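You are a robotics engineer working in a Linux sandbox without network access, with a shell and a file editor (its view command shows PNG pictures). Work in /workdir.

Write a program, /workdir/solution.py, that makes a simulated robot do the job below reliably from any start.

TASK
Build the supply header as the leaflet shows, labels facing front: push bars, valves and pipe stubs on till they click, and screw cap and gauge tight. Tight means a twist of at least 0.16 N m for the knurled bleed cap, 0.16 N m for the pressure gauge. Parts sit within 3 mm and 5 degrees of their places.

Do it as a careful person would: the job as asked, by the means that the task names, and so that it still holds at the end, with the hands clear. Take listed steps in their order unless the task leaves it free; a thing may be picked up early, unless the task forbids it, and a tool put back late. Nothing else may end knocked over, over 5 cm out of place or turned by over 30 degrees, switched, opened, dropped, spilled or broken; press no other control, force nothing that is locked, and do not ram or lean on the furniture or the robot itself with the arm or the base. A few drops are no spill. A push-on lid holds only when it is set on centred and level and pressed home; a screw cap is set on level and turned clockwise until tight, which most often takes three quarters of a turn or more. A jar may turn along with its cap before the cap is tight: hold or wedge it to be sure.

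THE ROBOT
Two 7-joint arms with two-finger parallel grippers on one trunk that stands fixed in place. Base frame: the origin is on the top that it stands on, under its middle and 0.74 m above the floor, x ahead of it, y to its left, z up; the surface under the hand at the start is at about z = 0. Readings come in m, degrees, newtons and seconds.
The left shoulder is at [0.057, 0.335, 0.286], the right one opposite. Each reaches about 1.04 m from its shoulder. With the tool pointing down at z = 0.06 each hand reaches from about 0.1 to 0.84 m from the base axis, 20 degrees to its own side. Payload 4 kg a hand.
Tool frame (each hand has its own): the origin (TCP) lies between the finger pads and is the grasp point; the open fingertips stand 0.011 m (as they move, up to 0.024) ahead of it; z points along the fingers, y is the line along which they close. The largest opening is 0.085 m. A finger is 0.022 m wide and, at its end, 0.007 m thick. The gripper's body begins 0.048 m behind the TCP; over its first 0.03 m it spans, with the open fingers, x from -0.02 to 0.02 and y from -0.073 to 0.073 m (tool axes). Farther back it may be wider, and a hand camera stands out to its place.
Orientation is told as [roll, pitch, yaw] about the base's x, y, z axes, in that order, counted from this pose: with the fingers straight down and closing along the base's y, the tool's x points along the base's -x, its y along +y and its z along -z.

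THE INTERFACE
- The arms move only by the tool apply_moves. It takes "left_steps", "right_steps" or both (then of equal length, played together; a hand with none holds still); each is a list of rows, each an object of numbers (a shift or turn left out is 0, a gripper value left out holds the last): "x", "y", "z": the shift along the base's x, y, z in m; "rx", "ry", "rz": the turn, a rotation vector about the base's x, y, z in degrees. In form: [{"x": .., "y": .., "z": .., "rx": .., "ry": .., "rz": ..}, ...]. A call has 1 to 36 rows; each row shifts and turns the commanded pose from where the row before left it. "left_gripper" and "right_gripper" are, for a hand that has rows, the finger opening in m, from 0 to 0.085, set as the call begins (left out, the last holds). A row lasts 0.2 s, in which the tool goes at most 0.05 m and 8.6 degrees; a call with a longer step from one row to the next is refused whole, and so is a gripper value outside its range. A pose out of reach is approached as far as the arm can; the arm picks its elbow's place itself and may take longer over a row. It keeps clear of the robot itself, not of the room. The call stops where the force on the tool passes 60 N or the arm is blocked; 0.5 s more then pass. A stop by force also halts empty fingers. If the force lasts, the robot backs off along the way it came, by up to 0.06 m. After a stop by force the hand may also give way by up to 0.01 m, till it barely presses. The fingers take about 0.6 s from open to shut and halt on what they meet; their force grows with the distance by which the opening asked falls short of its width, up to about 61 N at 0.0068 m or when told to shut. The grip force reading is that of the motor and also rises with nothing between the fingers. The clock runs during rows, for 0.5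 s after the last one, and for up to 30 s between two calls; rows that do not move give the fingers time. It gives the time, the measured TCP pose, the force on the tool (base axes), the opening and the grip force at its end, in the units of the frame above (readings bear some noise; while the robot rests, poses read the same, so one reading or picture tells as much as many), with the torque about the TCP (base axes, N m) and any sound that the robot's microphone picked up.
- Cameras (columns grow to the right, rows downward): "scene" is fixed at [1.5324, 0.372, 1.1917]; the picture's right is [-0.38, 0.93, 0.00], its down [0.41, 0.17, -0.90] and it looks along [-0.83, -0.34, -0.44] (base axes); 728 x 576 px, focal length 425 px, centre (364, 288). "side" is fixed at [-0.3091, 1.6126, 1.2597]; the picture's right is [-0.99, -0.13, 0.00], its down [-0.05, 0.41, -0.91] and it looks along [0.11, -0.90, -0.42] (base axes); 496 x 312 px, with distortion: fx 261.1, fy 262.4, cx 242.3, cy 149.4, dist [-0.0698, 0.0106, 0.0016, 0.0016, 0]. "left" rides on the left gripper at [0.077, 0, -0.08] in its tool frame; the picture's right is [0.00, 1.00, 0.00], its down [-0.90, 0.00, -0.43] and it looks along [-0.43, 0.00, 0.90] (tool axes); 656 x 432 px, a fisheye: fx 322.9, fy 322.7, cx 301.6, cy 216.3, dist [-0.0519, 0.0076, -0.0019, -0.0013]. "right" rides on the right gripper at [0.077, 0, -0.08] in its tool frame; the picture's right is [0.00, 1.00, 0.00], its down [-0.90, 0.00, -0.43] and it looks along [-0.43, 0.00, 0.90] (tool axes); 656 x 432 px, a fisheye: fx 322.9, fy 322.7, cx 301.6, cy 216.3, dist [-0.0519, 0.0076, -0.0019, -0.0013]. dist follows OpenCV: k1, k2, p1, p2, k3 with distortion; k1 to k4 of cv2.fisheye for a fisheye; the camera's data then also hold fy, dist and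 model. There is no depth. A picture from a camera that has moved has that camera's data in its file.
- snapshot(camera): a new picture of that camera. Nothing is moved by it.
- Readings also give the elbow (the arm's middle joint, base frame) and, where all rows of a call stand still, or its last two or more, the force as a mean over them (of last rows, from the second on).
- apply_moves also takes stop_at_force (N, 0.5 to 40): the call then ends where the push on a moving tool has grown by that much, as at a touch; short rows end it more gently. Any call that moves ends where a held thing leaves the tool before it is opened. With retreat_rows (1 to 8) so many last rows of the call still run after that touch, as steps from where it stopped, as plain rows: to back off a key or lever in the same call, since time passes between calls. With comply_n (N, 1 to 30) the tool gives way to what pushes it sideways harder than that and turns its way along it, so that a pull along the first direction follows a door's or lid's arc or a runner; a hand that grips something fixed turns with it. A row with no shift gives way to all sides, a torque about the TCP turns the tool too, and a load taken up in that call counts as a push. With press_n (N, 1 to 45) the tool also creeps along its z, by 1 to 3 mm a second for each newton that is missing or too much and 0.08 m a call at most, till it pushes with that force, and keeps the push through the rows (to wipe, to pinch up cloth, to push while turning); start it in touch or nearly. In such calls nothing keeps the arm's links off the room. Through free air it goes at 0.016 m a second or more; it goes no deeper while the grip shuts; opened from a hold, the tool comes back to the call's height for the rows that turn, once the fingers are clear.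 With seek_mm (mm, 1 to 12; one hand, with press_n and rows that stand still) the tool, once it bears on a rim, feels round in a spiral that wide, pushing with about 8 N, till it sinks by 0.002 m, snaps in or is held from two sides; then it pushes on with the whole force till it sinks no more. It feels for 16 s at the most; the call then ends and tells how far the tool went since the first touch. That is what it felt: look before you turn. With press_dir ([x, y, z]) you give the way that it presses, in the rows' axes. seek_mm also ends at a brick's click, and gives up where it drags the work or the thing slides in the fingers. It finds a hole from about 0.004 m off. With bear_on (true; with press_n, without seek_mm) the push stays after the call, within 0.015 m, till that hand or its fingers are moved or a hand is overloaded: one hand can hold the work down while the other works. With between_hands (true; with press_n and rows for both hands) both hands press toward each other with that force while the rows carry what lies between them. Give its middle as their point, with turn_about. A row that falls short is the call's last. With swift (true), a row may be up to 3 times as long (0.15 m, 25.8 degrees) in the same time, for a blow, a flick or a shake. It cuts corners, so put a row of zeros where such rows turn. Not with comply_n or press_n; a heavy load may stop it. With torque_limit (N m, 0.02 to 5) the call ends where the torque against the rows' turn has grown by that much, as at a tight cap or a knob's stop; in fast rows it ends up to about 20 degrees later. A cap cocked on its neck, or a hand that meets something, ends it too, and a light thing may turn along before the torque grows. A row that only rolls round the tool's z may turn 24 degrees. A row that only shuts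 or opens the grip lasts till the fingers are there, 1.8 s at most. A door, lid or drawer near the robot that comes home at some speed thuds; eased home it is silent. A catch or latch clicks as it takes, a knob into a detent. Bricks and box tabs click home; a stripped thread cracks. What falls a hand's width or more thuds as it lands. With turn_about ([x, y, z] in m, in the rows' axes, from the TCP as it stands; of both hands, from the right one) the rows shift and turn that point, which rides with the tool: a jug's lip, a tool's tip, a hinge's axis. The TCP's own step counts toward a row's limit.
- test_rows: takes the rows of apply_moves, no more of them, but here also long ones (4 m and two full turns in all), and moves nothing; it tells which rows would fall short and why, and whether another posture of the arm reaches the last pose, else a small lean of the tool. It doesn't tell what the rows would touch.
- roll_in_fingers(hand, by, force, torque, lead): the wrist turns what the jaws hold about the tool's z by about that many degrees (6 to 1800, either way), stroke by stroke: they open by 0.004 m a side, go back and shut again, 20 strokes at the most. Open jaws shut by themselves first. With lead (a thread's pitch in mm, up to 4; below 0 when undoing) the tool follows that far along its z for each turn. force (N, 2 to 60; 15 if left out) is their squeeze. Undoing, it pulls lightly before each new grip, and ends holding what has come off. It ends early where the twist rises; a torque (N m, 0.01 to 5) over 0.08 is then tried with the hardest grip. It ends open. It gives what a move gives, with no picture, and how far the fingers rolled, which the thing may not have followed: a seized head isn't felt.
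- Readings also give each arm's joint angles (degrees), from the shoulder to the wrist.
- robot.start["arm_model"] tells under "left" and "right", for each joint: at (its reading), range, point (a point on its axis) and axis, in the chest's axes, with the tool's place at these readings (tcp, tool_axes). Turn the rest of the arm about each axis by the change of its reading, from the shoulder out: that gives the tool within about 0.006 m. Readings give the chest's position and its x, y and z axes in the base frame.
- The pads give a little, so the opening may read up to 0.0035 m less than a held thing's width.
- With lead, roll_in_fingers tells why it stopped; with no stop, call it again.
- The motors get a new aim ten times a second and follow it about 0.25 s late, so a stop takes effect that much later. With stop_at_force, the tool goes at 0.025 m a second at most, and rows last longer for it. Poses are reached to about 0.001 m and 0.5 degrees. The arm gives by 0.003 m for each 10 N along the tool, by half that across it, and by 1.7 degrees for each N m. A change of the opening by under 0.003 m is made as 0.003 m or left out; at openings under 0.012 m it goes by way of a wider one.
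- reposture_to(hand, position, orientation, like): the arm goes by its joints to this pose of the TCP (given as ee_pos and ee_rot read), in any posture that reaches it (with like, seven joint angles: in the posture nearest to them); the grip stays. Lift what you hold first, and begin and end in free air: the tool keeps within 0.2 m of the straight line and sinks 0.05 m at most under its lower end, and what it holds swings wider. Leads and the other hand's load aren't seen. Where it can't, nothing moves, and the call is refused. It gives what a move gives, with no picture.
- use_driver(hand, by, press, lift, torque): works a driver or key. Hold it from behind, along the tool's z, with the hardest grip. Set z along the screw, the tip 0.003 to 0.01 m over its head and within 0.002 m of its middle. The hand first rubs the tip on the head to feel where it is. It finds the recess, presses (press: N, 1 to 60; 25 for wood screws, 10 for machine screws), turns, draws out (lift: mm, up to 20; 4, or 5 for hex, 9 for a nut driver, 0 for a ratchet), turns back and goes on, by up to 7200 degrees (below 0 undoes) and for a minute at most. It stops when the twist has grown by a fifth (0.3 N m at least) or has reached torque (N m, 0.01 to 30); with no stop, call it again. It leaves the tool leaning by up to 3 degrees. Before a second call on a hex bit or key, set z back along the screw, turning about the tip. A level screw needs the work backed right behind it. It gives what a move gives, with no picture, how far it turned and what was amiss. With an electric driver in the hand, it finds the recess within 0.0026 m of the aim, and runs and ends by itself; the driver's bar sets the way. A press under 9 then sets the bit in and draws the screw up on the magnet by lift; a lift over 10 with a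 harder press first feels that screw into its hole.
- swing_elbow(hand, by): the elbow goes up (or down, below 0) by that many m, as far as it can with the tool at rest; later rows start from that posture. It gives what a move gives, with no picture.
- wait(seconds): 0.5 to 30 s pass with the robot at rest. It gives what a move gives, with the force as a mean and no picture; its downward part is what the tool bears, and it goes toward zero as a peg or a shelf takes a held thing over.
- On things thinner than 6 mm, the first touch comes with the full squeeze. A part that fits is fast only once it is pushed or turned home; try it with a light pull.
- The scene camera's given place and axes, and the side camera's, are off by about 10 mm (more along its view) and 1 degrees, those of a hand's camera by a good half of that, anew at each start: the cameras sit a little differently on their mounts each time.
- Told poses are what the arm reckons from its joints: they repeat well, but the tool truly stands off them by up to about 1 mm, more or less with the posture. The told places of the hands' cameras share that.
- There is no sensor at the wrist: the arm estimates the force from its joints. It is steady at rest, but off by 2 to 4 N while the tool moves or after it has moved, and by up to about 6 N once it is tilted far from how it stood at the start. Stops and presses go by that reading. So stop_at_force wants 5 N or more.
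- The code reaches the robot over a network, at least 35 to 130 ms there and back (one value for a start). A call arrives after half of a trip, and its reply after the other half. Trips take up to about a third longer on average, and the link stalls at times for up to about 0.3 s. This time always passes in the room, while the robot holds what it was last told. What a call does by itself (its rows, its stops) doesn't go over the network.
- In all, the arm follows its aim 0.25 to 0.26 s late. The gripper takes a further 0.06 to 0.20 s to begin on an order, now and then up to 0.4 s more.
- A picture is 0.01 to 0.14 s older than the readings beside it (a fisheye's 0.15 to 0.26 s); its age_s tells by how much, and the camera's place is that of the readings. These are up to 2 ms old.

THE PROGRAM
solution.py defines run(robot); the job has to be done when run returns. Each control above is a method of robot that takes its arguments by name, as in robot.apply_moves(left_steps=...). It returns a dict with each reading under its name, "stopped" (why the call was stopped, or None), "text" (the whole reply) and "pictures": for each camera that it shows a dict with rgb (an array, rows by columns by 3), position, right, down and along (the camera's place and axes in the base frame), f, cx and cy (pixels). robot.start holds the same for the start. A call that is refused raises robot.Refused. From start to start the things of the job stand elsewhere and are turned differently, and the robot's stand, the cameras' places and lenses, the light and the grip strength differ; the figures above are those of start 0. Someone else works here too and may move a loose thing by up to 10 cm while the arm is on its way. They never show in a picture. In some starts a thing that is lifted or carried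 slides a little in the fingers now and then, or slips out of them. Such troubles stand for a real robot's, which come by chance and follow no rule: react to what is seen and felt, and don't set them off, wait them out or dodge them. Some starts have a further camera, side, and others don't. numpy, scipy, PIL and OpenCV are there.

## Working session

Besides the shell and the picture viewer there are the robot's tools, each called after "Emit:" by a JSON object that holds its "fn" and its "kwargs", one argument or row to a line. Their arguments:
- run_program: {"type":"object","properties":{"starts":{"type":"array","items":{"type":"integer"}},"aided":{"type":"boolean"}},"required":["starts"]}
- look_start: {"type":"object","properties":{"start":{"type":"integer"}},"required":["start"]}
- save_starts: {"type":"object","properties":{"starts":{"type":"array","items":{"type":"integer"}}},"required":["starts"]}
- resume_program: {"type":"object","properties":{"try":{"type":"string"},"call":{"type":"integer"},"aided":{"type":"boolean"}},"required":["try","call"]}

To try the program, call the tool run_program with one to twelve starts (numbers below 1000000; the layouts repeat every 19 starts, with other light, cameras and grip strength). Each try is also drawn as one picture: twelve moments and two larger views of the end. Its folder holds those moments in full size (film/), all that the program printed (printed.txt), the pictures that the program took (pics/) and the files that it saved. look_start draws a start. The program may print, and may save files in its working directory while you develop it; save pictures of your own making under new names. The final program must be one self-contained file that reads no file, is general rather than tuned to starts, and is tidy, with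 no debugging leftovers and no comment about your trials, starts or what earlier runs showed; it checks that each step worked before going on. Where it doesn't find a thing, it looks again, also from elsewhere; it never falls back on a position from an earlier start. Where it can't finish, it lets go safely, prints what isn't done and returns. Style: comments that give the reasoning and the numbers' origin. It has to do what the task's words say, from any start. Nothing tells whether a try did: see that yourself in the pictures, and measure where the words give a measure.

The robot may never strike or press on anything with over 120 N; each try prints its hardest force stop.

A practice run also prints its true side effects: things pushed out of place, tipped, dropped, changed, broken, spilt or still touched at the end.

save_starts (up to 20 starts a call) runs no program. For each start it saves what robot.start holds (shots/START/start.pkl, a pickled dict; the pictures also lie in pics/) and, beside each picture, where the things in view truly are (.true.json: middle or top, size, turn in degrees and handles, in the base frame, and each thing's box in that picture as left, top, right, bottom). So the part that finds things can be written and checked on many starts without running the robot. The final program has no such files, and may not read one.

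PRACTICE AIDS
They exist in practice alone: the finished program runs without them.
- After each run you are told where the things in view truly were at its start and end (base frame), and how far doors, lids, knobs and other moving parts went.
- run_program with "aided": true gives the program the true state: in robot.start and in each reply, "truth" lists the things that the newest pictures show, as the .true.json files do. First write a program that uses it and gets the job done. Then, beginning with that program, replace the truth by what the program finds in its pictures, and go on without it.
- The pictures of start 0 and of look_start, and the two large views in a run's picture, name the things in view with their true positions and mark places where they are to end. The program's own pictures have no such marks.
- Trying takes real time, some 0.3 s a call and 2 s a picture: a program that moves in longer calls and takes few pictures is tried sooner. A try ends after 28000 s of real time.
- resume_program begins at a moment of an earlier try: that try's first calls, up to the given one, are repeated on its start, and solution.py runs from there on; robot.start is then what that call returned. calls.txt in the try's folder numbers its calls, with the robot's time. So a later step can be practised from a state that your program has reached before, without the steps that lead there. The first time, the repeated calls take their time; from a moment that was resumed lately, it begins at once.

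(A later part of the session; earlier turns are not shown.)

Emit:
{"fn": "run_program", "kwargs": {
  "starts": [214,215,216,217,218,219,220,221,222,223,224,227],
  "aided": true
}}

```text
start 214: the program crashed; ended at 2534 s after 1317 calls; force stops 0; side effects: none; picture: runs/021_start214/film.png
truly, at the start (base frame, m): hot header bar middle [0.395, 0.535, 0.025], turned -78.0 degrees; cold header bar middle [0.413, 0.216, 0.025], turned -89.0 degrees; knurled bleed cap middle [0.331, 0.191, 0.009], turned -96.0 degrees; pressure gauge middle [0.337, 0.117, 0.018], turned -113.0 degrees; red valve middle [0.319, 0.611, 0.027], turned -92.0 degrees; red valve middle [0.304, 0.669, 0.027], turned -84.0 degrees; red valve middle [0.371, 0.697, 0.027], turned -114.0 degrees; red pipe stub middle [0.243, 0.206, 0.041], turned -84.0 degrees; red pipe stub middle [0.248, 0.156, 0.041], turned -84.0 degrees; red pipe stub middle [0.253, 0.106, 0.041], turned -84.0 degrees; blue valve middle [0.126, 0.51, 0.027], turned -99.0 degrees; blue valve middle [0.214, 0.604, 0.027], turned -71.0 degrees; blue valve middle [0.143, 0.663, 0.027], turned -77.0 degrees; blue pipe stub middle [0.193, 0.201, 0.041], turned -84.0 degrees; blue pipe stub middle [0.199, 0.151, 0.041], turned -84.0 degrees; blue pipe stub middle [0.204, 0.101, 0.041], turned -84.0 degrees
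truly, at the end (base frame, m): hot header bar middle [0.307, 0.4, 0.049], turned -90.0 degrees; cold header bar middle [0.223, 0.4, 0.049], turned -90.0 degrees; knurled bleed cap middle [0.307, 0.317, 0.065], turned -61.0 degrees; pressure gauge middle [0.223, 0.317, 0.073], turned -84.0 degrees; red valve middle [0.303, 0.428, 0.082], turned -91.0 degrees; red valve middle [0.303, 0.485, 0.082], turned -91.0 degrees; red valve middle [0.303, 0.371, 0.082], turned -89.0 degrees; red pipe stub middle [0.286, 0.455, 0.026], turned -1.0 degrees; red pipe stub middle [0.307, 0.428, 0.125], turned 21.0 degrees; red pipe stub middle [0.307, 0.371, 0.125], turned -26.0 degrees; blue valve middle [0.214, 0.604, 0.027], turned -71.0 degrees; blue valve middle [0.143, 0.663, 0.027], turned -77.0 degrees; blue pipe stub middle [0.193, 0.201, 0.041], turned -84.0 degrees; blue pipe stub middle [0.199, 0.151, 0.041], turned -84.0 degrees; blue pipe stub middle [0.397, 0.534, 0.036], turned -119.0 degrees; header leaflet middle [0.574, 0.43, 0.133], turned -92.0 degrees
Looking again: INJECTED DROP of red stub at [0.268 0.42  0.255].
Looking again: the red stub gets no nearer to its seat.
Traceback (most recent call last):
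  File "solution.py", line 2247, in run
    try: _run(SPY)
         ~~~~^^^^^
  File "solution.py", line 2121, in run
    fitter.build()
    ~~~~~~~~~~~~^^
  File "solution.py", line 2229, in build
    try: _build(F)
         ~~~~~~^^^
  File "solution.py", line 2107, in build
    self.install(max(self.due(), key=lambda step: levels.get(step.kind, 0)))
    ~~~~~~~~~~~~^^^^^^^^^^^^^^^^^^^^^^^^^^^^^^^^^^^^^^^^^^^^^^^^^^^^^^^^^^^^
  File "solution.py", line 2051, in install
    self.sweep()
    ~~~~~~~~~~^^
  File "solution.py", line 1886, in sweep
    self.survey()
    ~~~~~~~~~~~^^
  File "solution.py", line 1751, in survey
    self.bench.survey([(step.kind, self.seat(step)) for step in self.due()] if self.bench.board else [])
    ~~~~~~~~~~~~~~~~~^^^^^^^^^^^^^^^^^^^^^^^^^^^^^^^^^^^^^^^^^^^^^^^^^^^^^^^^^^^^^^^^^^^^^^^^^^^^^^^^^^^
  File "solution.py", line 2237, in survey
    if NOW[0]>2400: raise KeyError('time')
                    ^^^^^^^^^^^^^^^^^^^^^^
KeyError: 'time'

start 215: the program ran to its end; ended at 2374 s after 1172 calls; force stops 0; side effects: none; picture: runs/021_start215/film.png
truly, at the start (base frame, m): hot header bar middle [0.416, 0.269, 0.013], turned -76.0 degrees; cold header bar middle [0.449, -0.065, 0.025], turned -91.0 degrees; knurled bleed cap middle [0.26, -0.1, 0.009], turned -116.0 degrees; pressure gauge middle [0.245, -0.194, 0.018], turned -118.0 degrees; red valve middle [0.316, 0.308, 0.027], turned -90.0 degrees; red valve middle [0.321, 0.352, 0.027], turned -92.0 degrees; red valve middle [0.285, 0.413, 0.027], turned -101.0 degrees; red pipe stub middle [0.165, -0.095, 0.041], turned -109.0 degrees; red pipe stub middle [0.148, -0.143, 0.041], turned -109.0 degrees; red pipe stub middle [0.132, -0.19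, 0.041], turned -109.0 degrees; blue valve middle [0.213, 0.299, 0.027], turned -98.0 degrees; blue valve middle [0.177, 0.382, 0.027], turned -89.0 degrees; blue valve middle [0.231, 0.415, 0.027], turned -90.0 degrees; blue pipe stub middle [0.118, -0.079, 0.041], turned -109.0 degrees; blue pipe stub middle [0.101, -0.126, 0.041], turned -109.0 degrees; blue pipe stub middle [0.085, -0.173, 0.041], turned -109.0 degrees
truly, at the end (base frame, m): hot header bar middle [0.307, 0.1, 0.049], turned -90.0 degrees; cold header bar middle [0.223, 0.1, 0.049], turned -90.0 degrees; knurled bleed cap middle [0.307, 0.017, 0.064], turned -115.0 degrees; pressure gauge middle [0.223, 0.017, 0.073], turned -41.0 degrees; red valve middle [0.303, 0.128, 0.082], turned -90.0 degrees; red valve middle [0.303, 0.185, 0.082], turned -90.0 degrees; red valve middle [0.303, 0.071, 0.082], turned -91.0 degrees; red pipe stub middle [0.307, 0.128, 0.125], turned -135.0 degrees; red pipe stub middle [0.308, 0.071, 0.125], turned -78.0 degrees; red pipe stub middle [0.307, 0.186, 0.125], turned 131.0 degrees; blue valve middle [0.219, 0.071, 0.082], turned -89.0 degrees; blue valve middle [0.264, 0.195, 0.031], turned 29.0 degrees; blue valve middle [0.219, 0.128, 0.082], turned -91.0 degrees; blue pipe stub middle [0.324, -0.183, 0.008], turned 117.0 degrees; blue pipe stub middle [0.012, -0.055, 0.008], turned -59.0 degrees; blue pipe stub middle [0.2, -0.321, 0.008], turned 147.0 degrees
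Looking again: INJECTED DOUBT.
Looking again: INJECTED DOUBT.
Looking again: no bleed cap can be got to its seat.
Looking again: INJECTED DROP of blue valve at [0.26  0.056 0.252].
Looking again: INJECTED DROP of blue valve at [0.26  0.167 0.241].
Looking again: no blue valve is to be seen.
Looking again: no blue valve is to be seen.
Looking again: no blue valve is to be seen.
Looking again: no blue valve can be got to its seat.
Looking again: no blue valve is to be seen.
Looking again: no blue valve can be got to its seat.
given up blue valve no blue valve can be got to its seat
Stopped: no blue valve can be got to its seat. Not fitted: blue valve, blue stub, blue stub, blue stub.

start 216: the program crashed; ended at 2556 s after 1284 calls; force stops 0; side effects: none; picture: runs/021_start216/film.png
truly, at the start (base frame, m): hot header bar middle [0.408, 0.437, 0.025], turned -84.0 degrees; cold header bar middle [0.439, 0.134, 0.025], turned -101.0 degrees; knurled bleed cap middle [0.302, 0.123, 0.009], turned -90.0 degrees; pressure gauge middle [0.352, 0.016, 0.018], turned 130.0 degrees; red valve middle [0.325, 0.501, 0.027], turned -103.0 degrees; red valve middle [0.304, 0.554, 0.027], turned -96.0 degrees; red valve middle [0.39, 0.589, 0.027], turned -95.0 degrees; red pipe stub middle [0.243, 0.102, 0.041], turned -89.0 degrees; red pipe stub middle [0.244, 0.052, 0.041], turned -89.0 degrees; red pipe stub middle [0.245, 0.002, 0.041], turned -89.0 degrees; blue valve middle [0.127, 0.467, 0.012], turned 19.0 degrees; blue valve middle [0.244, 0.534, 0.027], turned -98.0 degrees; blue valve middle [0.13, 0.59, 0.012], turned -168.0 degrees; blue pipe stub middle [0.193, 0.101, 0.041], turned -89.0 degrees; blue pipe stub middle [0.194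, 0.051, 0.041], turned -89.0 degrees; blue pipe stub middle [0.195, 0.001, 0.041], turned -89.0 degrees
truly, at the end (base frame, m): hot header bar middle [0.307, 0.3, 0.049], turned -90.0 degrees; cold header bar middle [0.223, 0.3, 0.049], turned -90.0 degrees; knurled bleed cap middle [0.302, 0.123, 0.009], turned -90.0 degrees; pressure gauge middle [0.223, 0.217, 0.073], turned 162.0 degrees; red valve middle [0.302, 0.328, 0.082], turned -91.0 degrees; red valve middle [0.302, 0.385, 0.084], turned -90.0 degrees; red valve middle [0.303, 0.271, 0.082], turned -90.0 degrees; red pipe stub middle [0.307, 0.327, 0.125], turned -131.0 degrees; red pipe stub middle [0.308, 0.27, 0.125], turned -49.0 degrees; red pipe stub middle [0.283, 0.287, 0.026], turned -3.0 degrees; blue valve middle [0.127, 0.467, 0.012], turned 19.0 degrees; blue valve middle [0.244, 0.534, 0.027], turned -98.0 degrees; blue valve middle [0.13, 0.59, 0.012], turned -168.0 degrees; blue pipe stub middle [0.194, 0.102, 0.041], turned -89.0 degrees; blue pipe stub middle [0.194, 0.052, 0.041], turned -89.0 degrees; blue pipe stub middle [0.194, 0.003, 0.041], turned -89.0 degrees
Looking again: INJECTED DOUBT.
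Looking again: INJECTED DROP of red stub at [0.262 0.274 0.257].
Looking again: the red stub gets no nearer to its seat.
Traceback (most recent call last):
  File "solution.py", line 2247, in run
    try: _run(SPY)
         ~~~~^^^^^
  File "solution.py", line 2121, in run
    fitter.build()
    ~~~~~~~~~~~~^^
  File "solution.py", line 2229, in build
    try: _build(F)
         ~~~~~~^^^
  File "solution.py", line 2107, in build
    self.install(max(self.due(), key=lambda step: levels.get(step.kind, 0)))
    ~~~~~~~~~~~~^^^^^^^^^^^^^^^^^^^^^^^^^^^^^^^^^^^^^^^^^^^^^^^^^^^^^^^^^^^^
  File "solution.py", line 2051, in install
    self.sweep()
    ~~~~~~~~~~^^
  File "solution.py", line 1886, in sweep
    self.survey()
    ~~~~~~~~~~~^^
  File "solution.py", line 1751, in survey
    self.bench.survey([(step.kind, self.seat(step)) for step in self.due()] if self.bench.board else [])
    ~~~~~~~~~~~~~~~~~^^^^^^^^^^^^^^^^^^^^^^^^^^^^^^^^^^^^^^^^^^^^^^^^^^^^^^^^^^^^^^^^^^^^^^^^^^^^^^^^^^^
  File "solution.py", line 2237, in survey
    if NOW[0]>2400: raise KeyError('time')
                    ^^^^^^^^^^^^^^^^^^^^^^
KeyError: 'time'

start 217: the program crashed; ended at 2482 s after 1170 calls; force stops 0; side effects: none; picture: runs/021_start217/film.png
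truly, at the start (base frame, m): hot header bar middle [0.435, 0.235, 0.025], turned -79.0 degrees; cold header bar middle [0.444, -0.048, 0.025], turned -85.0 degrees; knurled bleed cap middle [0.371, -0.146, 0.009], turned -88.0 degrees; pressure gauge middle [0.295, -0.226, 0.018], turned -61.0 degrees; red valve middle [0.316, 0.308, 0.027], turned -99.0 degrees; red valve middle [0.335, 0.36, 0.027], turned -97.0 degrees; red valve middle [0.359, 0.423, 0.012], turned -71.0 degrees; red pipe stub middle [0.163, -0.108, 0.041], turned -89.0 degrees; red pipe stub middle [0.164, -0.158, 0.041], turned -89.0 degrees; red pipe stub middle [0.165, -0.208, 0.041], turned -89.0 degrees; blue valve middle [0.13, 0.261, 0.027], turned -87.0 degrees; blue valve middle [0.246, 0.354, 0.027], turned -105.0 degrees; blue valve middle [0.249, 0.408, 0.027], turned -92.0 degrees; blue pipe stub middle [0.113, -0.108, 0.041], turned -89.0 degrees; blue pipe stub middle [0.114, -0.158, 0.041], turned -89.0 degrees; blue pipe stub middle [0.115, -0.208, 0.041], turned -89.0 degrees
truly, at the end (base frame, m): hot header bar middle [0.307, 0.1, 0.049], turned -90.0 degrees; cold header bar middle [0.223, 0.1, 0.05], turned -90.0 degrees; knurled bleed cap middle [0.307, 0.017, 0.065], turned -72.0 degrees; pressure gauge middle [0.223, 0.017, 0.074], turned 147.0 degrees; red valve middle [0.303, 0.128, 0.082], turned -90.0 degrees; red valve middle [0.303, 0.071, 0.082], turned -90.0 degrees; red valve middle [0.303, 0.185, 0.082], turned -89.0 degrees; red pipe stub middle [0.307, 0.071, 0.125], turned -58.0 degrees; red pipe stub middle [0.285, 0.105, 0.026], turned -180.0 degrees; red pipe stub middle [0.165, -0.208, 0.041], turned -90.0 degrees; blue valve middle [0.13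, 0.261, 0.027], turned -87.0 degrees; blue valve middle [0.246, 0.354, 0.027], turned -105.0 degrees; blue valve middle [0.249, 0.408, 0.027], turned -92.0 degrees; blue pipe stub middle [0.115, -0.108, 0.041], turned -89.0 degrees; blue pipe stub middle [0.115, -0.158, 0.041], turned -90.0 degrees; blue pipe stub middle [0.115, -0.208, 0.041], turned -90.0 degrees
Looking again: INJECTED DOUBT.
Looking again: INJECTED DROP of red stub at [0.273 0.138 0.204].
Looking again: the red stub gets no nearer to its seat.
Traceback (most recent call last):
  File "solution.py", line 2247, in run
    try: _run(SPY)
         ~~~~^^^^^
  File "solution.py", line 2121, in run
    fitter.build()
    ~~~~~~~~~~~~^^
  File "solution.py", line 2229, in build
    try: _build(F)
         ~~~~~~^^^
  File "solution.py", line 2107, in build
    self.install(max(self.due(), key=lambda step: levels.get(step.kind, 0)))
    ~~~~~~~~~~~~^^^^^^^^^^^^^^^^^^^^^^^^^^^^^^^^^^^^^^^^^^^^^^^^^^^^^^^^^^^^
  File "solution.py", line 2051, in install
    self.sweep()
    ~~~~~~~~~~^^
  File "solution.py", line 1886, in sweep
    self.survey()
    ~~~~~~~~~~~^^
  File "solution.py", line 1751, in survey
    self.bench.survey([(step.kind, self.seat(step)) for step in self.due()] if self.bench.board else [])
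    ~~~~~~~~~~~~~~~~~^^^^^^^^^^^^^^^^^^^^^^^^^^^^^^^^^^^^^^^^^^^^^^^^^^^^^^^^^^^^^^^^^^^^^^^^^^^^^^^^^^^
  File "solution.py", line 2237, in survey
    if NOW[0]>2400: raise KeyError('time')
                    ^^^^^^^^^^^^^^^^^^^^^^
KeyError: 'time'

start 218: the program ran to its end; ended at 2226 s after 1156 calls; force stops 0; side effects: none; picture: runs/021_start218/film.png
truly, at the start (base frame, m): hot header bar middle [0.404, 0.52, 0.025], turned -66.0 degrees; cold header bar middle [0.417, 0.2, 0.025], turned -90.0 degrees; knurled bleed cap middle [0.338, 0.198, 0.009], turned -102.0 degrees; pressure gauge middle [0.361, 0.103, 0.018], turned -89.0 degrees; red valve middle [0.301, 0.584, 0.027], turned -96.0 degrees; red valve middle [0.393, 0.665, 0.027], turned -88.0 degrees; red valve middle [0.297, 0.702, 0.027], turned -69.0 degrees; red pipe stub middle [0.253, 0.186, 0.041], turned -94.0 degrees; red pipe stub middle [0.25, 0.136, 0.041], turned -94.0 degrees; red pipe stub middle [0.246, 0.086, 0.041], turned -94.0 degrees; blue valve middle [0.128, 0.502, 0.012], turned 32.0 degrees; blue valve middle [0.19, 0.63, 0.027], turned -88.0 degrees; blue valve middle [0.116, 0.627, 0.027], turned -123.0 degrees; blue pipe stub middle [0.203, 0.19, 0.041], turned -94.0 degrees; blue pipe stub middle [0.2, 0.14, 0.041], turned -94.0 degrees; blue pipe stub middle [0.196, 0.09, 0.041], turned -94.0 degrees
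truly, at the end (base frame, m): hot header bar middle [0.307, 0.4, 0.049], turned -90.0 degrees; cold header bar middle [0.223, 0.4, 0.049], turned -90.0 degrees; knurled bleed cap middle [0.307, 0.317, 0.064], turned -56.0 degrees; pressure gauge middle [0.223, 0.317, 0.073], turned -45.0 degrees; red valve middle [0.303, 0.428, 0.083], turned -93.0 degrees; red valve middle [0.303, 0.485, 0.082], turned -89.0 degrees; red valve middle [0.303, 0.371, 0.083], turned -92.0 degrees; red pipe stub middle [0.308, 0.485, 0.125], turned 71.0 degrees; red pipe stub middle [0.309, 0.429, 0.125], turned 12.0 degrees; red pipe stub middle [0.308, 0.371, 0.125], turned -18.0 degrees; blue valve middle [0.219, 0.485, 0.082], turned -90.0 degrees; blue valve middle [0.219, 0.428, 0.082], turned -90.0 degrees; blue valve middle [0.219, 0.371, 0.082], turned -90.0 degrees; blue pipe stub middle [0.223, 0.486, 0.125], turned 12.0 degrees; blue pipe stub middle [0.224, 0.429, 0.125], turned 54.0 degrees; blue pipe stub middle [0.224, 0.371, 0.125], turned -25.0 degrees
Looking again: left arm: stopped in row 11 (left hand): the held thing left the tool; the commanded pose is now the measured one.
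Looking again: the red stub does not go in.
Looking again: INJECTED DROP of red stub at [0.255 0.339 0.191].
Looking again: INJECTED DROP of blue valve at [0.26  0.398 0.251].
Looking again: INJECTED DROP of blue valve at [0.264 0.396 0.24 ].
Looking again: INJECTED DROP of blue valve at [0.269 0.424 0.241].

start 219: the program crashed; ended at 2463 s after 1289 calls; force stops 0; side effects: none; picture: runs/021_start219/film.png
truly, at the start (base frame, m): hot header bar middle [0.459, 0.236, 0.025], turned -90.0 degrees; cold header bar middle [0.425, -0.046, 0.013], turned 101.0 degrees; knurled bleed cap middle [0.35, -0.12, 0.009], turned -90.0 degrees; pressure gauge middle [0.42, -0.241, 0.018], turned -78.0 degrees; red valve middle [0.318, 0.302, 0.027], turned -114.0 degrees; red valve middle [0.397, 0.345, 0.027], turned -91.0 degrees; red valve middle [0.341, 0.383, 0.027], turned -111.0 degrees; red pipe stub middle [0.263, -0.108, 0.041], turned -74.0 degrees; red pipe stub middle [0.278, -0.156, 0.041], turned -74.0 degrees; red pipe stub middle [0.292, -0.204, 0.041], turned -74.0 degrees; blue valve middle [0.125, 0.241, 0.027], turned -89.0 degrees; blue valve middle [0.161, 0.307, 0.027], turned -96.0 degrees; blue valve middle [0.203, 0.394, 0.027], turned -58.0 degrees; blue pipe stub middle [0.216, -0.122, 0.041], turned -74.0 degrees; blue pipe stub middle [0.23, -0.17, 0.041], turned -74.0 degrees; blue pipe stub middle [0.244, -0.218, 0.041], turned -74.0 degrees
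truly, at the end (base frame, m): hot header bar middle [0.307, 0.1, 0.049], turned -90.0 degrees; cold header bar middle [0.223, 0.1, 0.049], turned -90.0 degrees; knurled bleed cap middle [0.349, -0.12, 0.009], turned -90.0 degrees; pressure gauge middle [0.223, 0.017, 0.073], turned -45.0 degrees; red valve middle [0.303, 0.185, 0.082], turned -91.0 degrees; red valve middle [0.303, 0.128, 0.083], turned -90.0 degrees; red valve middle [0.303, 0.071, 0.082], turned -91.0 degrees; red pipe stub middle [0.307, 0.071, 0.125], turned -49.0 degrees; red pipe stub middle [0.309, 0.127, 0.125], turned -60.0 degrees; red pipe stub middle [0.307, 0.185, 0.125], turned -112.0 degrees; blue valve middle [0.125, 0.241, 0.027], turned -89.0 degrees; blue valve middle [0.263, 0.178, 0.037], turned -43.0 degrees; blue valve middle [0.218, 0.071, 0.082], turned -90.0 degrees; blue pipe stub middle [0.428, 0.019, 0.008], turned -43.0 degrees; blue pipe stub middle [0.605, -0.346, 0.008], turned 137.0 degrees; blue pipe stub middle [0.42, 0.44, 0.008], turned 87.0 degrees
Looking again: INJECTED DROP of blue valve at [0.262 0.146 0.252].
Looking again: INJECTED DROP of blue valve at [0.257 0.075 0.24 ].
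Looking again: the blue valve gets no nearer to its seat.
Traceback (most recent call last):
  File "solution.py", line 2247, in run
    try: _run(SPY)
         ~~~~^^^^^
  File "solution.py", line 2121, in run
    fitter.build()
    ~~~~~~~~~~~~^^
  File "solution.py", line 2229, in build
    try: _build(F)
         ~~~~~~^^^
  File "solution.py", line 2107, in build
    self.install(max(self.due(), key=lambda step: levels.get(step.kind, 0)))
    ~~~~~~~~~~~~^^^^^^^^^^^^^^^^^^^^^^^^^^^^^^^^^^^^^^^^^^^^^^^^^^^^^^^^^^^^
  File "solution.py", line 2051, in install
    self.sweep()
    ~~~~~~~~~~^^
  File "solution.py", line 1886, in sweep
    self.survey()
    ~~~~~~~~~~~^^
  File "solution.py", line 1751, in survey
    self.bench.survey([(step.kind, self.seat(step)) for step in self.due()] if self.bench.board else [])
    ~~~~~~~~~~~~~~~~~^^^^^^^^^^^^^^^^^^^^^^^^^^^^^^^^^^^^^^^^^^^^^^^^^^^^^^^^^^^^^^^^^^^^^^^^^^^^^^^^^^^
  File "solution.py", line 2237, in survey
    if NOW[0]>2400: raise KeyError('time')
                    ^^^^^^^^^^^^^^^^^^^^^^
KeyError: 'time'

start 220: the program crashed; ended at 2458 s after 1307 calls; force stops 0; side effects: none; picture: runs/021_start220/film.png
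truly, at the start (base frame, m): hot header bar middle [0.4, 0.266, 0.013], turned -95.0 degrees; cold header bar middle [0.414, -0.062, 0.025], turned -97.0 degrees; knurled bleed cap middle [0.334, -0.159, 0.009], turned 177.0 degrees; pressure gauge middle [0.386, -0.236, 0.018], turned -93.0 degrees; red valve middle [0.285, 0.287, 0.027], turned -70.0 degrees; red valve middle [0.318, 0.36, 0.027], turned -86.0 degrees; red valve middle [0.298, 0.407, 0.027], turned -81.0 degrees; red pipe stub middle [0.153, -0.114, 0.041], turned -58.0 degrees; red pipe stub middle [0.179, -0.157, 0.041], turned -58.0 degrees; red pipe stub middle [0.206, -0.199, 0.041], turned -58.0 degrees; blue valve middle [0.129, 0.184, 0.027], turned -69.0 degrees; blue valve middle [0.14, 0.25, 0.027], turned -77.0 degrees; blue valve middle [0.179, 0.38, 0.027], turned -101.0 degrees; blue pipe stub middle [0.11, -0.141, 0.041], turned -58.0 degrees; blue pipe stub middle [0.137, -0.183, 0.041], turned -58.0 degrees; blue pipe stub middle [0.163, -0.226, 0.041], turned -58.0 degrees
truly, at the end (base frame, m): hot header bar middle [0.307, 0.1, 0.049], turned -90.0 degrees; cold header bar middle [0.223, 0.1, 0.049], turned -90.0 degrees; knurled bleed cap middle [0.334, -0.159, 0.009], turned 177.0 degrees; pressure gauge middle [0.223, 0.017, 0.073], turned -48.0 degrees; red valve middle [0.303, 0.071, 0.083], turned -90.0 degrees; red valve middle [0.303, 0.128, 0.082], turned -90.0 degrees; red valve middle [0.303, 0.185, 0.082], turned -91.0 degrees; red pipe stub middle [0.308, 0.071, 0.125], turned -31.0 degrees; red pipe stub middle [0.307, 0.128, 0.125], turned -55.0 degrees; red pipe stub middle [0.031, 0.045, 0.008], turned -131.0 degrees; blue valve middle [0.219, 0.128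, 0.082], turned -91.0 degrees; blue valve middle [0.264, 0.005, 0.031], turned -35.0 degrees; blue valve middle [0.219, 0.071, 0.082], turned -90.0 degrees; blue pipe stub middle [0.413, 0.262, 0.036], turned 1.0 degrees; blue pipe stub middle [0.137, -0.182, 0.041], turned -59.0 degrees; blue pipe stub middle [0.163, -0.225, 0.041], turned -59.0 degrees
Looking again: the blue bar is no longer where it was.
Looking again: INJECTED DROP of red stub at [0.262 0.115 0.258].
Looking again: no red stub can be got to its seat.
Looking again: no red stub can be got to its seat.
Looking again: no red stub can be got to its seat.
Looking again: no red stub can be got to its seat.
Looking again: no red stub can be got to its seat.
given up red stub no red stub can be got to its seat
Looking again: INJECTED DROP of blue valve at [0.264 0.085 0.252].
Traceback (most recent call last):
  File "solution.py", line 2247, in run
    try: _run(SPY)
         ~~~~^^^^^
  File "solution.py", line 2121, in run
    fitter.build()
    ~~~~~~~~~~~~^^
  File "solution.py", line 2229, in build
    try: _build(F)
         ~~~~~~^^^
  File "solution.py", line 2107, in build
    self.install(max(self.due(), key=lambda step: levels.get(step.kind, 0)))
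    ~~~~~~~~~~~~^^^^^^^^^^^^^^^^^^^^^^^^^^^^^^^^^^^^^^^^^^^^^^^^^^^^^^^^^^^^
  File "solution.py", line 2051, in install
    self.sweep()
    ~~~~~~~~~~^^
  File "solution.py", line 1886, in sweep
    self.survey()
    ~~~~~~~~~~~^^
  File "solution.py", line 1751, in survey
    self.bench.survey([(step.kind, self.seat(step)) for step in self.due()] if self.bench.board else [])
    ~~~~~~~~~~~~~~~~~^^^^^^^^^^^^^^^^^^^^^^^^^^^^^^^^^^^^^^^^^^^^^^^^^^^^^^^^^^^^^^^^^^^^^^^^^^^^^^^^^^^
  File "solution.py", line 2237, in survey
    if NOW[0]>2400: raise KeyError('time')
                    ^^^^^^^^^^^^^^^^^^^^^^
KeyError: 'time'

start 221: the program crashed; ended at 2518 s after 1264 calls; force stops 0; side effects: none; picture: runs/021_start221/film.png
truly, at the start (base frame, m): hot header bar middle [0.417, 0.409, 0.025], turned -108.0 degrees; cold header bar middle [0.428, 0.111, 0.025], turned -87.0 degrees; knurled bleed cap middle [0.296, 0.048, 0.009], turned -120.0 degrees; pressure gauge middle [0.328, -0.028, 0.018], turned -122.0 degrees; red valve middle [0.313, 0.472, 0.012], turned -151.0 degrees; red valve middle [0.29, 0.545, 0.027], turned -80.0 degrees; red valve middle [0.314, 0.604, 0.027], turned -114.0 degrees; red pipe stub middle [0.189, 0.084, 0.041], turned -94.0 degrees; red pipe stub middle [0.186, 0.034, 0.041], turned -94.0 degrees; red pipe stub middle [0.182, -0.016, 0.041], turned -94.0 degrees; blue valve middle [0.112, 0.464, 0.012], turned 6.0 degrees; blue valve middle [0.133, 0.558, 0.027], turned -82.0 degrees; blue valve middle [0.226, 0.536, 0.027], turned -118.0 degrees; blue pipe stub middle [0.139, 0.087, 0.041], turned -94.0 degrees; blue pipe stub middle [0.136, 0.038, 0.041], turned -94.0 degrees; blue pipe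 stub middle [0.132, -0.012, 0.041], turned -94.0 degrees
truly, at the end (base frame, m): hot header bar middle [0.307, 0.3, 0.049], turned -90.0 degrees; cold header bar middle [0.223, 0.3, 0.049], turned -90.0 degrees; knurled bleed cap middle [0.296, 0.048, 0.009], turned -120.0 degrees; pressure gauge middle [0.223, 0.217, 0.073], turned -118.0 degrees; red valve middle [0.303, 0.385, 0.082], turned -88.0 degrees; red valve middle [0.303, 0.328, 0.082], turned -90.0 degrees; red valve middle [0.303, 0.271, 0.082], turned -89.0 degrees; red pipe stub middle [0.308, 0.385, 0.125], turned -19.0 degrees; red pipe stub middle [0.308, 0.272, 0.125], turned -47.0 degrees; red pipe stub middle [0.307, 0.328, 0.125], turned -128.0 degrees; blue valve middle [0.219, 0.385, 0.082], turned -89.0 degrees; blue valve middle [0.219, 0.271, 0.082], turned -90.0 degrees; blue valve middle [0.219, 0.328, 0.082], turned -90.0 degrees; blue pipe stub middle [0.285, 0.265, 0.026], turned -179.0 degrees; blue pipe stub middle [0.136, 0.038, 0.041], turned -92.0 degrees; blue pipe stub middle [0.133, -0.013, 0.041], turned -94.0 degrees
Looking again: INJECTED DOUBT.
Looking again: INJECTED DROP of blue valve at [0.28  0.242 0.253].
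Looking again: INJECTED DROP of blue valve at [0.255 0.352 0.24 ].
Looking again: INJECTED DROP of blue valve at [0.274 0.249 0.252].
Looking again: INJECTED DROP of blue stub at [0.266 0.311 0.256].
Traceback (most recent call last):
  File "solution.py", line 2247, in run
    try: _run(SPY)
         ~~~~^^^^^
  File "solution.py", line 2121, in run
    fitter.build()
    ~~~~~~~~~~~~^^
  File "solution.py", line 2229, in build
    try: _build(F)
         ~~~~~~^^^
  File "solution.py", line 2107, in build
    self.install(max(self.due(), key=lambda step: levels.get(step.kind, 0)))
    ~~~~~~~~~~~~^^^^^^^^^^^^^^^^^^^^^^^^^^^^^^^^^^^^^^^^^^^^^^^^^^^^^^^^^^^^
  File "solution.py", line 2051, in install
    self.sweep()
    ~~~~~~~~~~^^
  File "solution.py", line 1886, in sweep
    self.survey()
    ~~~~~~~~~~~^^
  File "solution.py", line 1751, in survey
    self.bench.survey([(step.kind, self.seat(step)) for step in self.due()] if self.bench.board else [])
    ~~~~~~~~~~~~~~~~~^^^^^^^^^^^^^^^^^^^^^^^^^^^^^^^^^^^^^^^^^^^^^^^^^^^^^^^^^^^^^^^^^^^^^^^^^^^^^^^^^^^
  File "solution.py", line 2237, in survey
    if NOW[0]>2400: raise KeyError('time')
                    ^^^^^^^^^^^^^^^^^^^^^^
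KeyError: 'time'

start 222: the program crashed; ended at 2533 s after 1277 calls; force stops 0; side effects: none; picture: runs/021_start222/film.png
truly, at the start (base frame, m): hot header bar middle [0.417, 0.493, 0.025], turned -84.0 degrees; cold header bar middle [0.458, 0.173, 0.025], turned -87.0 degrees; knurled bleed cap middle [0.294, 0.097, 0.009], turned 50.0 degrees; pressure gauge middle [0.26, -0.017, 0.018], turned -79.0 degrees; red valve middle [0.341, 0.489, 0.027], turned -81.0 degrees; red valve middle [0.306, 0.565, 0.027], turned -74.0 degrees; red valve middle [0.331, 0.621, 0.027], turned -89.0 degrees; red pipe stub middle [0.152, 0.159, 0.041], turned -79.0 degrees; red pipe stub middle [0.162, 0.11, 0.041], turned -79.0 degrees; red pipe stub middle [0.171, 0.061, 0.041], turned -79.0 degrees; blue valve middle [0.144, 0.497, 0.027], turned -99.0 degrees; blue valve middle [0.128, 0.547, 0.027], turned -74.0 degrees; blue valve middle [0.21, 0.563, 0.012], turned -35.0 degrees; blue pipe stub middle [0.103, 0.149, 0.041], turned -79.0 degrees; blue pipe stub middle [0.113, 0.1, 0.041], turned -79.0 degrees; blue pipe stub middle [0.122, 0.051, 0.041], turned -79.0 degrees
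truly, at the end (base frame, m): hot header bar middle [0.307, 0.3, 0.049], turned -90.0 degrees; cold header bar middle [0.223, 0.3, 0.049], turned -90.0 degrees; knurled bleed cap middle [0.296, 0.094, 0.009], turned 54.0 degrees; pressure gauge middle [0.223, 0.217, 0.073], turned -66.0 degrees; red valve middle [0.303, 0.385, 0.082], turned -91.0 degrees; red valve middle [0.303, 0.328, 0.083], turned -90.0 degrees; red valve middle [0.303, 0.271, 0.082], turned -89.0 degrees; red pipe stub middle [0.307, 0.385, 0.125], turned -24.0 degrees; red pipe stub middle [0.309, 0.328, 0.125], turned 16.0 degrees; red pipe stub middle [0.307, 0.271, 0.125], turned -20.0 degrees; blue valve middle [0.219, 0.385, 0.082], turned -90.0 degrees; blue valve middle [0.219, 0.271, 0.082], turned -89.0 degrees; blue valve middle [0.219, 0.328, 0.082], turned -90.0 degrees; blue pipe stub middle [0.103, 0.148, 0.041], turned -79.0 degrees; blue pipe stub middle [0.113, 0.1, 0.041], turned -91.0 degrees; blue pipe stub middle [0.286, 0.271, 0.026], turned 4.0 degrees
Looking again: INJECTED DOUBT.
Looking again: INJECTED DROP of red stub at [0.258 0.294 0.208].
Looking again: INJECTED DROP of blue valve at [0.26  0.328 0.24 ].
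Looking again: INJECTED DROP of blue stub at [0.266 0.287 0.257].
Traceback (most recent call last):
  File "solution.py", line 2247, in run
    try: _run(SPY)
         ~~~~^^^^^
  File "solution.py", line 2121, in run
    fitter.build()
    ~~~~~~~~~~~~^^
  File "solution.py", line 2229, in build
    try: _build(F)
         ~~~~~~^^^
  File "solution.py", line 2107, in build
    self.install(max(self.due(), key=lambda step: levels.get(step.kind, 0)))
    ~~~~~~~~~~~~^^^^^^^^^^^^^^^^^^^^^^^^^^^^^^^^^^^^^^^^^^^^^^^^^^^^^^^^^^^^
  File "solution.py", line 2051, in install
    self.sweep()
    ~~~~~~~~~~^^
  File "solution.py", line 1886, in sweep
    self.survey()
    ~~~~~~~~~~~^^
  File "solution.py", line 1751, in survey
    self.bench.survey([(step.kind, self.seat(step)) for step in self.due()] if self.bench.board else [])
    ~~~~~~~~~~~~~~~~~^^^^^^^^^^^^^^^^^^^^^^^^^^^^^^^^^^^^^^^^^^^^^^^^^^^^^^^^^^^^^^^^^^^^^^^^^^^^^^^^^^^
  File "solution.py", line 2237, in survey
    if NOW[0]>2400: raise KeyError('time')
                    ^^^^^^^^^^^^^^^^^^^^^^
KeyError: 'time'

start 223: the program ran to its end; ended at 2365 s after 1226 calls; force stops 0; side effects: none; picture: runs/021_start223/film.png
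truly, at the start (base frame, m): hot header bar middle [0.417, 0.537, 0.025], turned -86.0 degrees; cold header bar middle [0.425, 0.272, 0.025], turned -84.0 degrees; knurled bleed cap middle [0.357, 0.178, 0.009], turned -89.0 degrees; pressure gauge middle [0.283, 0.18, 0.018], turned -162.0 degrees; red valve middle [0.288, 0.571, 0.012], turned -144.0 degrees; red valve middle [0.365, 0.692, 0.027], turned -108.0 degrees; red valve middle [0.296, 0.651, 0.027], turned -64.0 degrees; red pipe stub middle [0.178, 0.207, 0.041], turned -124.0 degrees; red pipe stub middle [0.151, 0.165, 0.041], turned -124.0 degrees; red pipe stub middle [0.123, 0.123, 0.041], turned -124.0 degrees; blue valve middle [0.145, 0.587, 0.027], turned -83.0 degrees; blue valve middle [0.238, 0.644, 0.027], turned -94.0 degrees; blue valve middle [0.111, 0.695, 0.027], turned -110.0 degrees; blue pipe stub middle [0.137, 0.234, 0.041], turned -124.0 degrees; blue pipe stub middle [0.109, 0.192, 0.041], turned -124.0 degrees; blue pipe stub middle [0.081, 0.151, 0.041], turned -124.0 degrees
truly, at the end (base frame, m): hot header bar middle [0.307, 0.4, 0.049], turned -90.0 degrees; cold header bar middle [0.223, 0.4, 0.049], turned -90.0 degrees; knurled bleed cap middle [0.357, 0.178, 0.009], turned -89.0 degrees; pressure gauge middle [0.223, 0.317, 0.073], turned -133.0 degrees; red valve middle [0.302, 0.485, 0.082], turned -90.0 degrees; red valve middle [0.303, 0.371, 0.082], turned -90.0 degrees; red valve middle [0.303, 0.428, 0.082], turned -89.0 degrees; red pipe stub middle [0.307, 0.485, 0.125], turned -9.0 degrees; red pipe stub middle [0.307, 0.428, 0.125], turned -10.0 degrees; red pipe stub middle [0.308, 0.37, 0.125], turned -25.0 degrees; blue valve middle [0.26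, 0.433, 0.03], turned 31.0 degrees; blue valve middle [0.238, 0.644, 0.027], turned -94.0 degrees; blue valve middle [0.111, 0.695, 0.027], turned -110.0 degrees; blue pipe stub middle [0.137, 0.234, 0.041], turned -124.0 degrees; blue pipe stub middle [0.109, 0.192, 0.041], turned -124.0 degrees; blue pipe stub middle [0.081, 0.151, 0.041], turned -124.0 degrees
Looking again: INJECTED DROP of blue valve at [0.267 0.478 0.252].
Looking again: no blue valve can be got to its seat.
Looking again: no blue valve can be got to its seat.
Looking again: no blue valve can be got to its seat.
Looking again: no blue valve can be got to its seat.
Looking again: no blue valve can be got to its seat.
given up blue valve no blue valve can be got to its seat
Looking again: no blue valve can be got to its seat.
Looking again: no blue valve can be got to its seat.
Looking again: no blue valve can be got to its seat.
Looking again: no blue valve can be got to its seat.
Looking again: no blue valve can be got to its seat.
Looking again: no blue valve can be got to its seat.
given up blue valve no blue valve can be got to its seat
Looking again: no blue valve can be got to its seat.
Looking again: no blue valve can be got to its seat.
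Looking again: no blue valve can be got to its seat.
Looking again: no blue valve can be got to its seat.
Looking again: no blue valve can be got to its seat.
Looking again: no blue valve can be got to its seat.
given up blue valve no blue valve can be got to its seat
Stopped: no blue valve can be got to its seat. Not fitted: blue valve, blue stub.

start 224: the program crashed; ended at 2543 s after 1227 calls; force stops 0; side effects: none; picture: runs/021_start224/film.png
truly, at the start (base frame, m): hot header bar middle [0.415, 0.161, 0.025], turned -74.0 degrees; cold header bar middle [0.427, -0.131, 0.025], turned -97.0 degrees; knurled bleed cap middle [0.368, -0.15, 0.009], turned -89.0 degrees; pressure gauge middle [0.378, -0.287, 0.018], turned -87.0 degrees; red valve middle [0.309, 0.219, 0.012], turned -121.0 degrees; red valve middle [0.332, 0.318, 0.027], turned -91.0 degrees; red valve middle [0.29, 0.369, 0.027], turned -87.0 degrees; red pipe stub middle [0.289, -0.134, 0.041], turned -89.0 degrees; red pipe stub middle [0.29, -0.184, 0.041], turned -89.0 degrees; red pipe stub middle [0.291, -0.234, 0.041], turned -89.0 degrees; blue valve middle [0.114, 0.242, 0.027], turned -54.0 degrees; blue valve middle [0.133, 0.178, 0.027], turned -119.0 degrees; blue valve middle [0.174, 0.33, 0.027], turned -71.0 degrees; blue pipe stub middle [0.239, -0.135, 0.041], turned -89.0 degrees; blue pipe stub middle [0.24, -0.185, 0.041], turned -89.0 degrees; blue pipe stub middle [0.241, -0.235, 0.041], turned -89.0 degrees
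truly, at the end (base frame, m): hot header bar middle [0.307, 0.05, 0.049], turned -90.0 degrees; cold header bar middle [0.223, 0.05, 0.05], turned -90.0 degrees; knurled bleed cap middle [0.307, -0.033, 0.065], turned -115.0 degrees; pressure gauge middle [0.223, -0.033, 0.074], turned -26.0 degrees; red valve middle [0.303, 0.135, 0.082], turned -90.0 degrees; red valve middle [0.303, 0.021, 0.082], turned -90.0 degrees; red valve middle [0.303, 0.078, 0.082], turned -92.0 degrees; red pipe stub middle [0.307, 0.079, 0.125], turned 84.0 degrees; red pipe stub middle [0.307, 0.021, 0.125], turned -66.0 degrees; red pipe stub middle [0.286, 0.105, 0.026], turned 179.0 degrees; blue valve middle [0.114, 0.242, 0.027], turned -54.0 degrees; blue valve middle [0.133, 0.178, 0.027], turned -119.0 degrees; blue valve middle [0.174, 0.33, 0.027], turned -71.0 degrees; blue pipe stub middle [0.241, -0.134, 0.041], turned -91.0 degrees; blue pipe stub middle [0.241, -0.184, 0.041], turned -89.0 degrees; blue pipe stub middle [0.242, -0.234, 0.041], turned -89.0 degrees
Looking again: INJECTED DOUBT.
Looking again: INJECTED DOUBT.
Looking again: INJECTED DROP of red stub at [0.276 0.048 0.256].
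Looking again: the red stub is no longer where it was.
Looking again: the red stub is no longer where it was.
Looking again: INJECTED DROP of red stub at [0.274 0.051 0.257].
Traceback (most recent call last):
  File "solution.py", line 2247, in run
    try: _run(SPY)
         ~~~~^^^^^
  File "solution.py", line 2121, in run
    fitter.build()
    ~~~~~~~~~~~~^^
  File "solution.py", line 2229, in build
    try: _build(F)
         ~~~~~~^^^
  File "solution.py", line 2107, in build
    self.install(max(self.due(), key=lambda step: levels.get(step.kind, 0)))
    ~~~~~~~~~~~~^^^^^^^^^^^^^^^^^^^^^^^^^^^^^^^^^^^^^^^^^^^^^^^^^^^^^^^^^^^^
  File "solution.py", line 2051, in install
    self.sweep()
    ~~~~~~~~~~^^
  File "solution.py", line 1886, in sweep
    self.survey()
    ~~~~~~~~~~~^^
  File "solution.py", line 1751, in survey
    self.bench.survey([(step.kind, self.seat(step)) for step in self.due()] if self.bench.board else [])
    ~~~~~~~~~~~~~~~~~^^^^^^^^^^^^^^^^^^^^^^^^^^^^^^^^^^^^^^^^^^^^^^^^^^^^^^^^^^^^^^^^^^^^^^^^^^^^^^^^^^^
  File "solution.py", line 2237, in survey
    if NOW[0]>2400: raise KeyError('time')
                    ^^^^^^^^^^^^^^^^^^^^^^
KeyError: 'time'

start 227: the program crashed; ended at 2424 s after 1319 calls; force stops 0; side effects: none; picture: runs/021_start227/film.png
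truly, at the start (base frame, m): hot header bar middle [0.403, 0.598, 0.025], turned -74.0 degrees; cold header bar middle [0.424, 0.347, 0.025], turned -111.0 degrees; knurled bleed cap middle [0.317, 0.183, 0.009], turned -122.0 degrees; pressure gauge middle [0.408, 0.102, 0.018], turned -129.0 degrees; red valve middle [0.319, 0.576, 0.027], turned -95.0 degrees; red valve middle [0.312, 0.632, 0.027], turned -104.0 degrees; red valve middle [0.289, 0.688, 0.027], turned -68.0 degrees; red pipe stub middle [0.234, 0.166, 0.041], turned -116.0 degrees; red pipe stub middle [0.212, 0.122, 0.041], turned -116.0 degrees; red pipe stub middle [0.19, 0.077, 0.041], turned -116.0 degrees; blue valve middle [0.123, 0.516, 0.027], turned -61.0 degrees; blue valve middle [0.24, 0.59, 0.027], turned -89.0 degrees; blue valve middle [0.115, 0.589, 0.027], turned -57.0 degrees; blue pipe stub middle [0.189, 0.189, 0.041], turned -116.0 degrees; blue pipe stub middle [0.167, 0.144, 0.041], turned -116.0 degrees; blue pipe stub middle [0.145, 0.099, 0.041], turned -116.0 degrees
truly, at the end (base frame, m): hot header bar middle [0.307, 0.4, 0.049], turned -90.0 degrees; cold header bar middle [0.223, 0.4, 0.049], turned -90.0 degrees; knurled bleed cap middle [0.323, 0.185, 0.009], turned -128.0 degrees; pressure gauge middle [0.223, 0.317, 0.073], turned -112.0 degrees; red valve middle [0.303, 0.485, 0.082], turned -89.0 degrees; red valve middle [0.303, 0.428, 0.082], turned -90.0 degrees; red valve middle [0.303, 0.371, 0.082], turned -90.0 degrees; red pipe stub middle [0.307, 0.485, 0.125], turned -33.0 degrees; red pipe stub middle [0.308, 0.428, 0.125], turned -27.0 degrees; red pipe stub middle [0.307, 0.371, 0.125], turned -24.0 degrees; blue valve middle [0.219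, 0.428, 0.082], turned -92.0 degrees; blue valve middle [0.256, 0.21, 0.012], turned 4.0 degrees; blue valve middle [0.218, 0.371, 0.083], turned -91.0 degrees; blue pipe stub middle [0.188, 0.187, 0.041], turned -116.0 degrees; blue pipe stub middle [0.45, 0.061, 0.036], turned -141.0 degrees; blue pipe stub middle [0.276, 0.707, 0.036], turned 34.0 degrees
Looking again: INJECTED DOUBT.
Looking again: left arm: stopped in row 3 (left hand): the held thing left the tool; the commanded pose is now the measured one.
Looking again: INJECTED DROP of red stub at [0.271 0.479 0.205].
Looking again: INJECTED DROP of blue valve at [0.263 0.33  0.209].
Looking again: INJECTED DROP of blue valve at [0.253 0.331 0.189].
Traceback (most recent call last):
  File "solution.py", line 2247, in run
    try: _run(SPY)
         ~~~~^^^^^
  File "solution.py", line 2121, in run
    fitter.build()
    ~~~~~~~~~~~~^^
  File "solution.py", line 2229, in build
    try: _build(F)
         ~~~~~~^^^
  File "solution.py", line 2107, in build
    self.install(max(self.due(), key=lambda step: levels.get(step.kind, 0)))
    ~~~~~~~~~~~~^^^^^^^^^^^^^^^^^^^^^^^^^^^^^^^^^^^^^^^^^^^^^^^^^^^^^^^^^^^^
  File "solution.py", line 2051, in install
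    self.sweep()
    ~~~~~~~~~~^^
  File "solution.py", line 1886, in sweep
    self.survey()
    ~~~~~~~~~~~^^
  File "solution.py", line 1751, in survey
    self.bench.survey([(step.kind, self.seat(step)) for step in self.due()] if self.bench.board else [])
    ~~~~~~~~~~~~~~~~~^^^^^^^^^^^^^^^^^^^^^^^^^^^^^^^^^^^^^^^^^^^^^^^^^^^^^^^^^^^^^^^^^^^^^^^^^^^^^^^^^^^
  File "solution.py", line 2237, in survey
    if NOW[0]>2400: raise KeyError('time')
                    ^^^^^^^^^^^^^^^^^^^^^^
KeyError: 'time'
```

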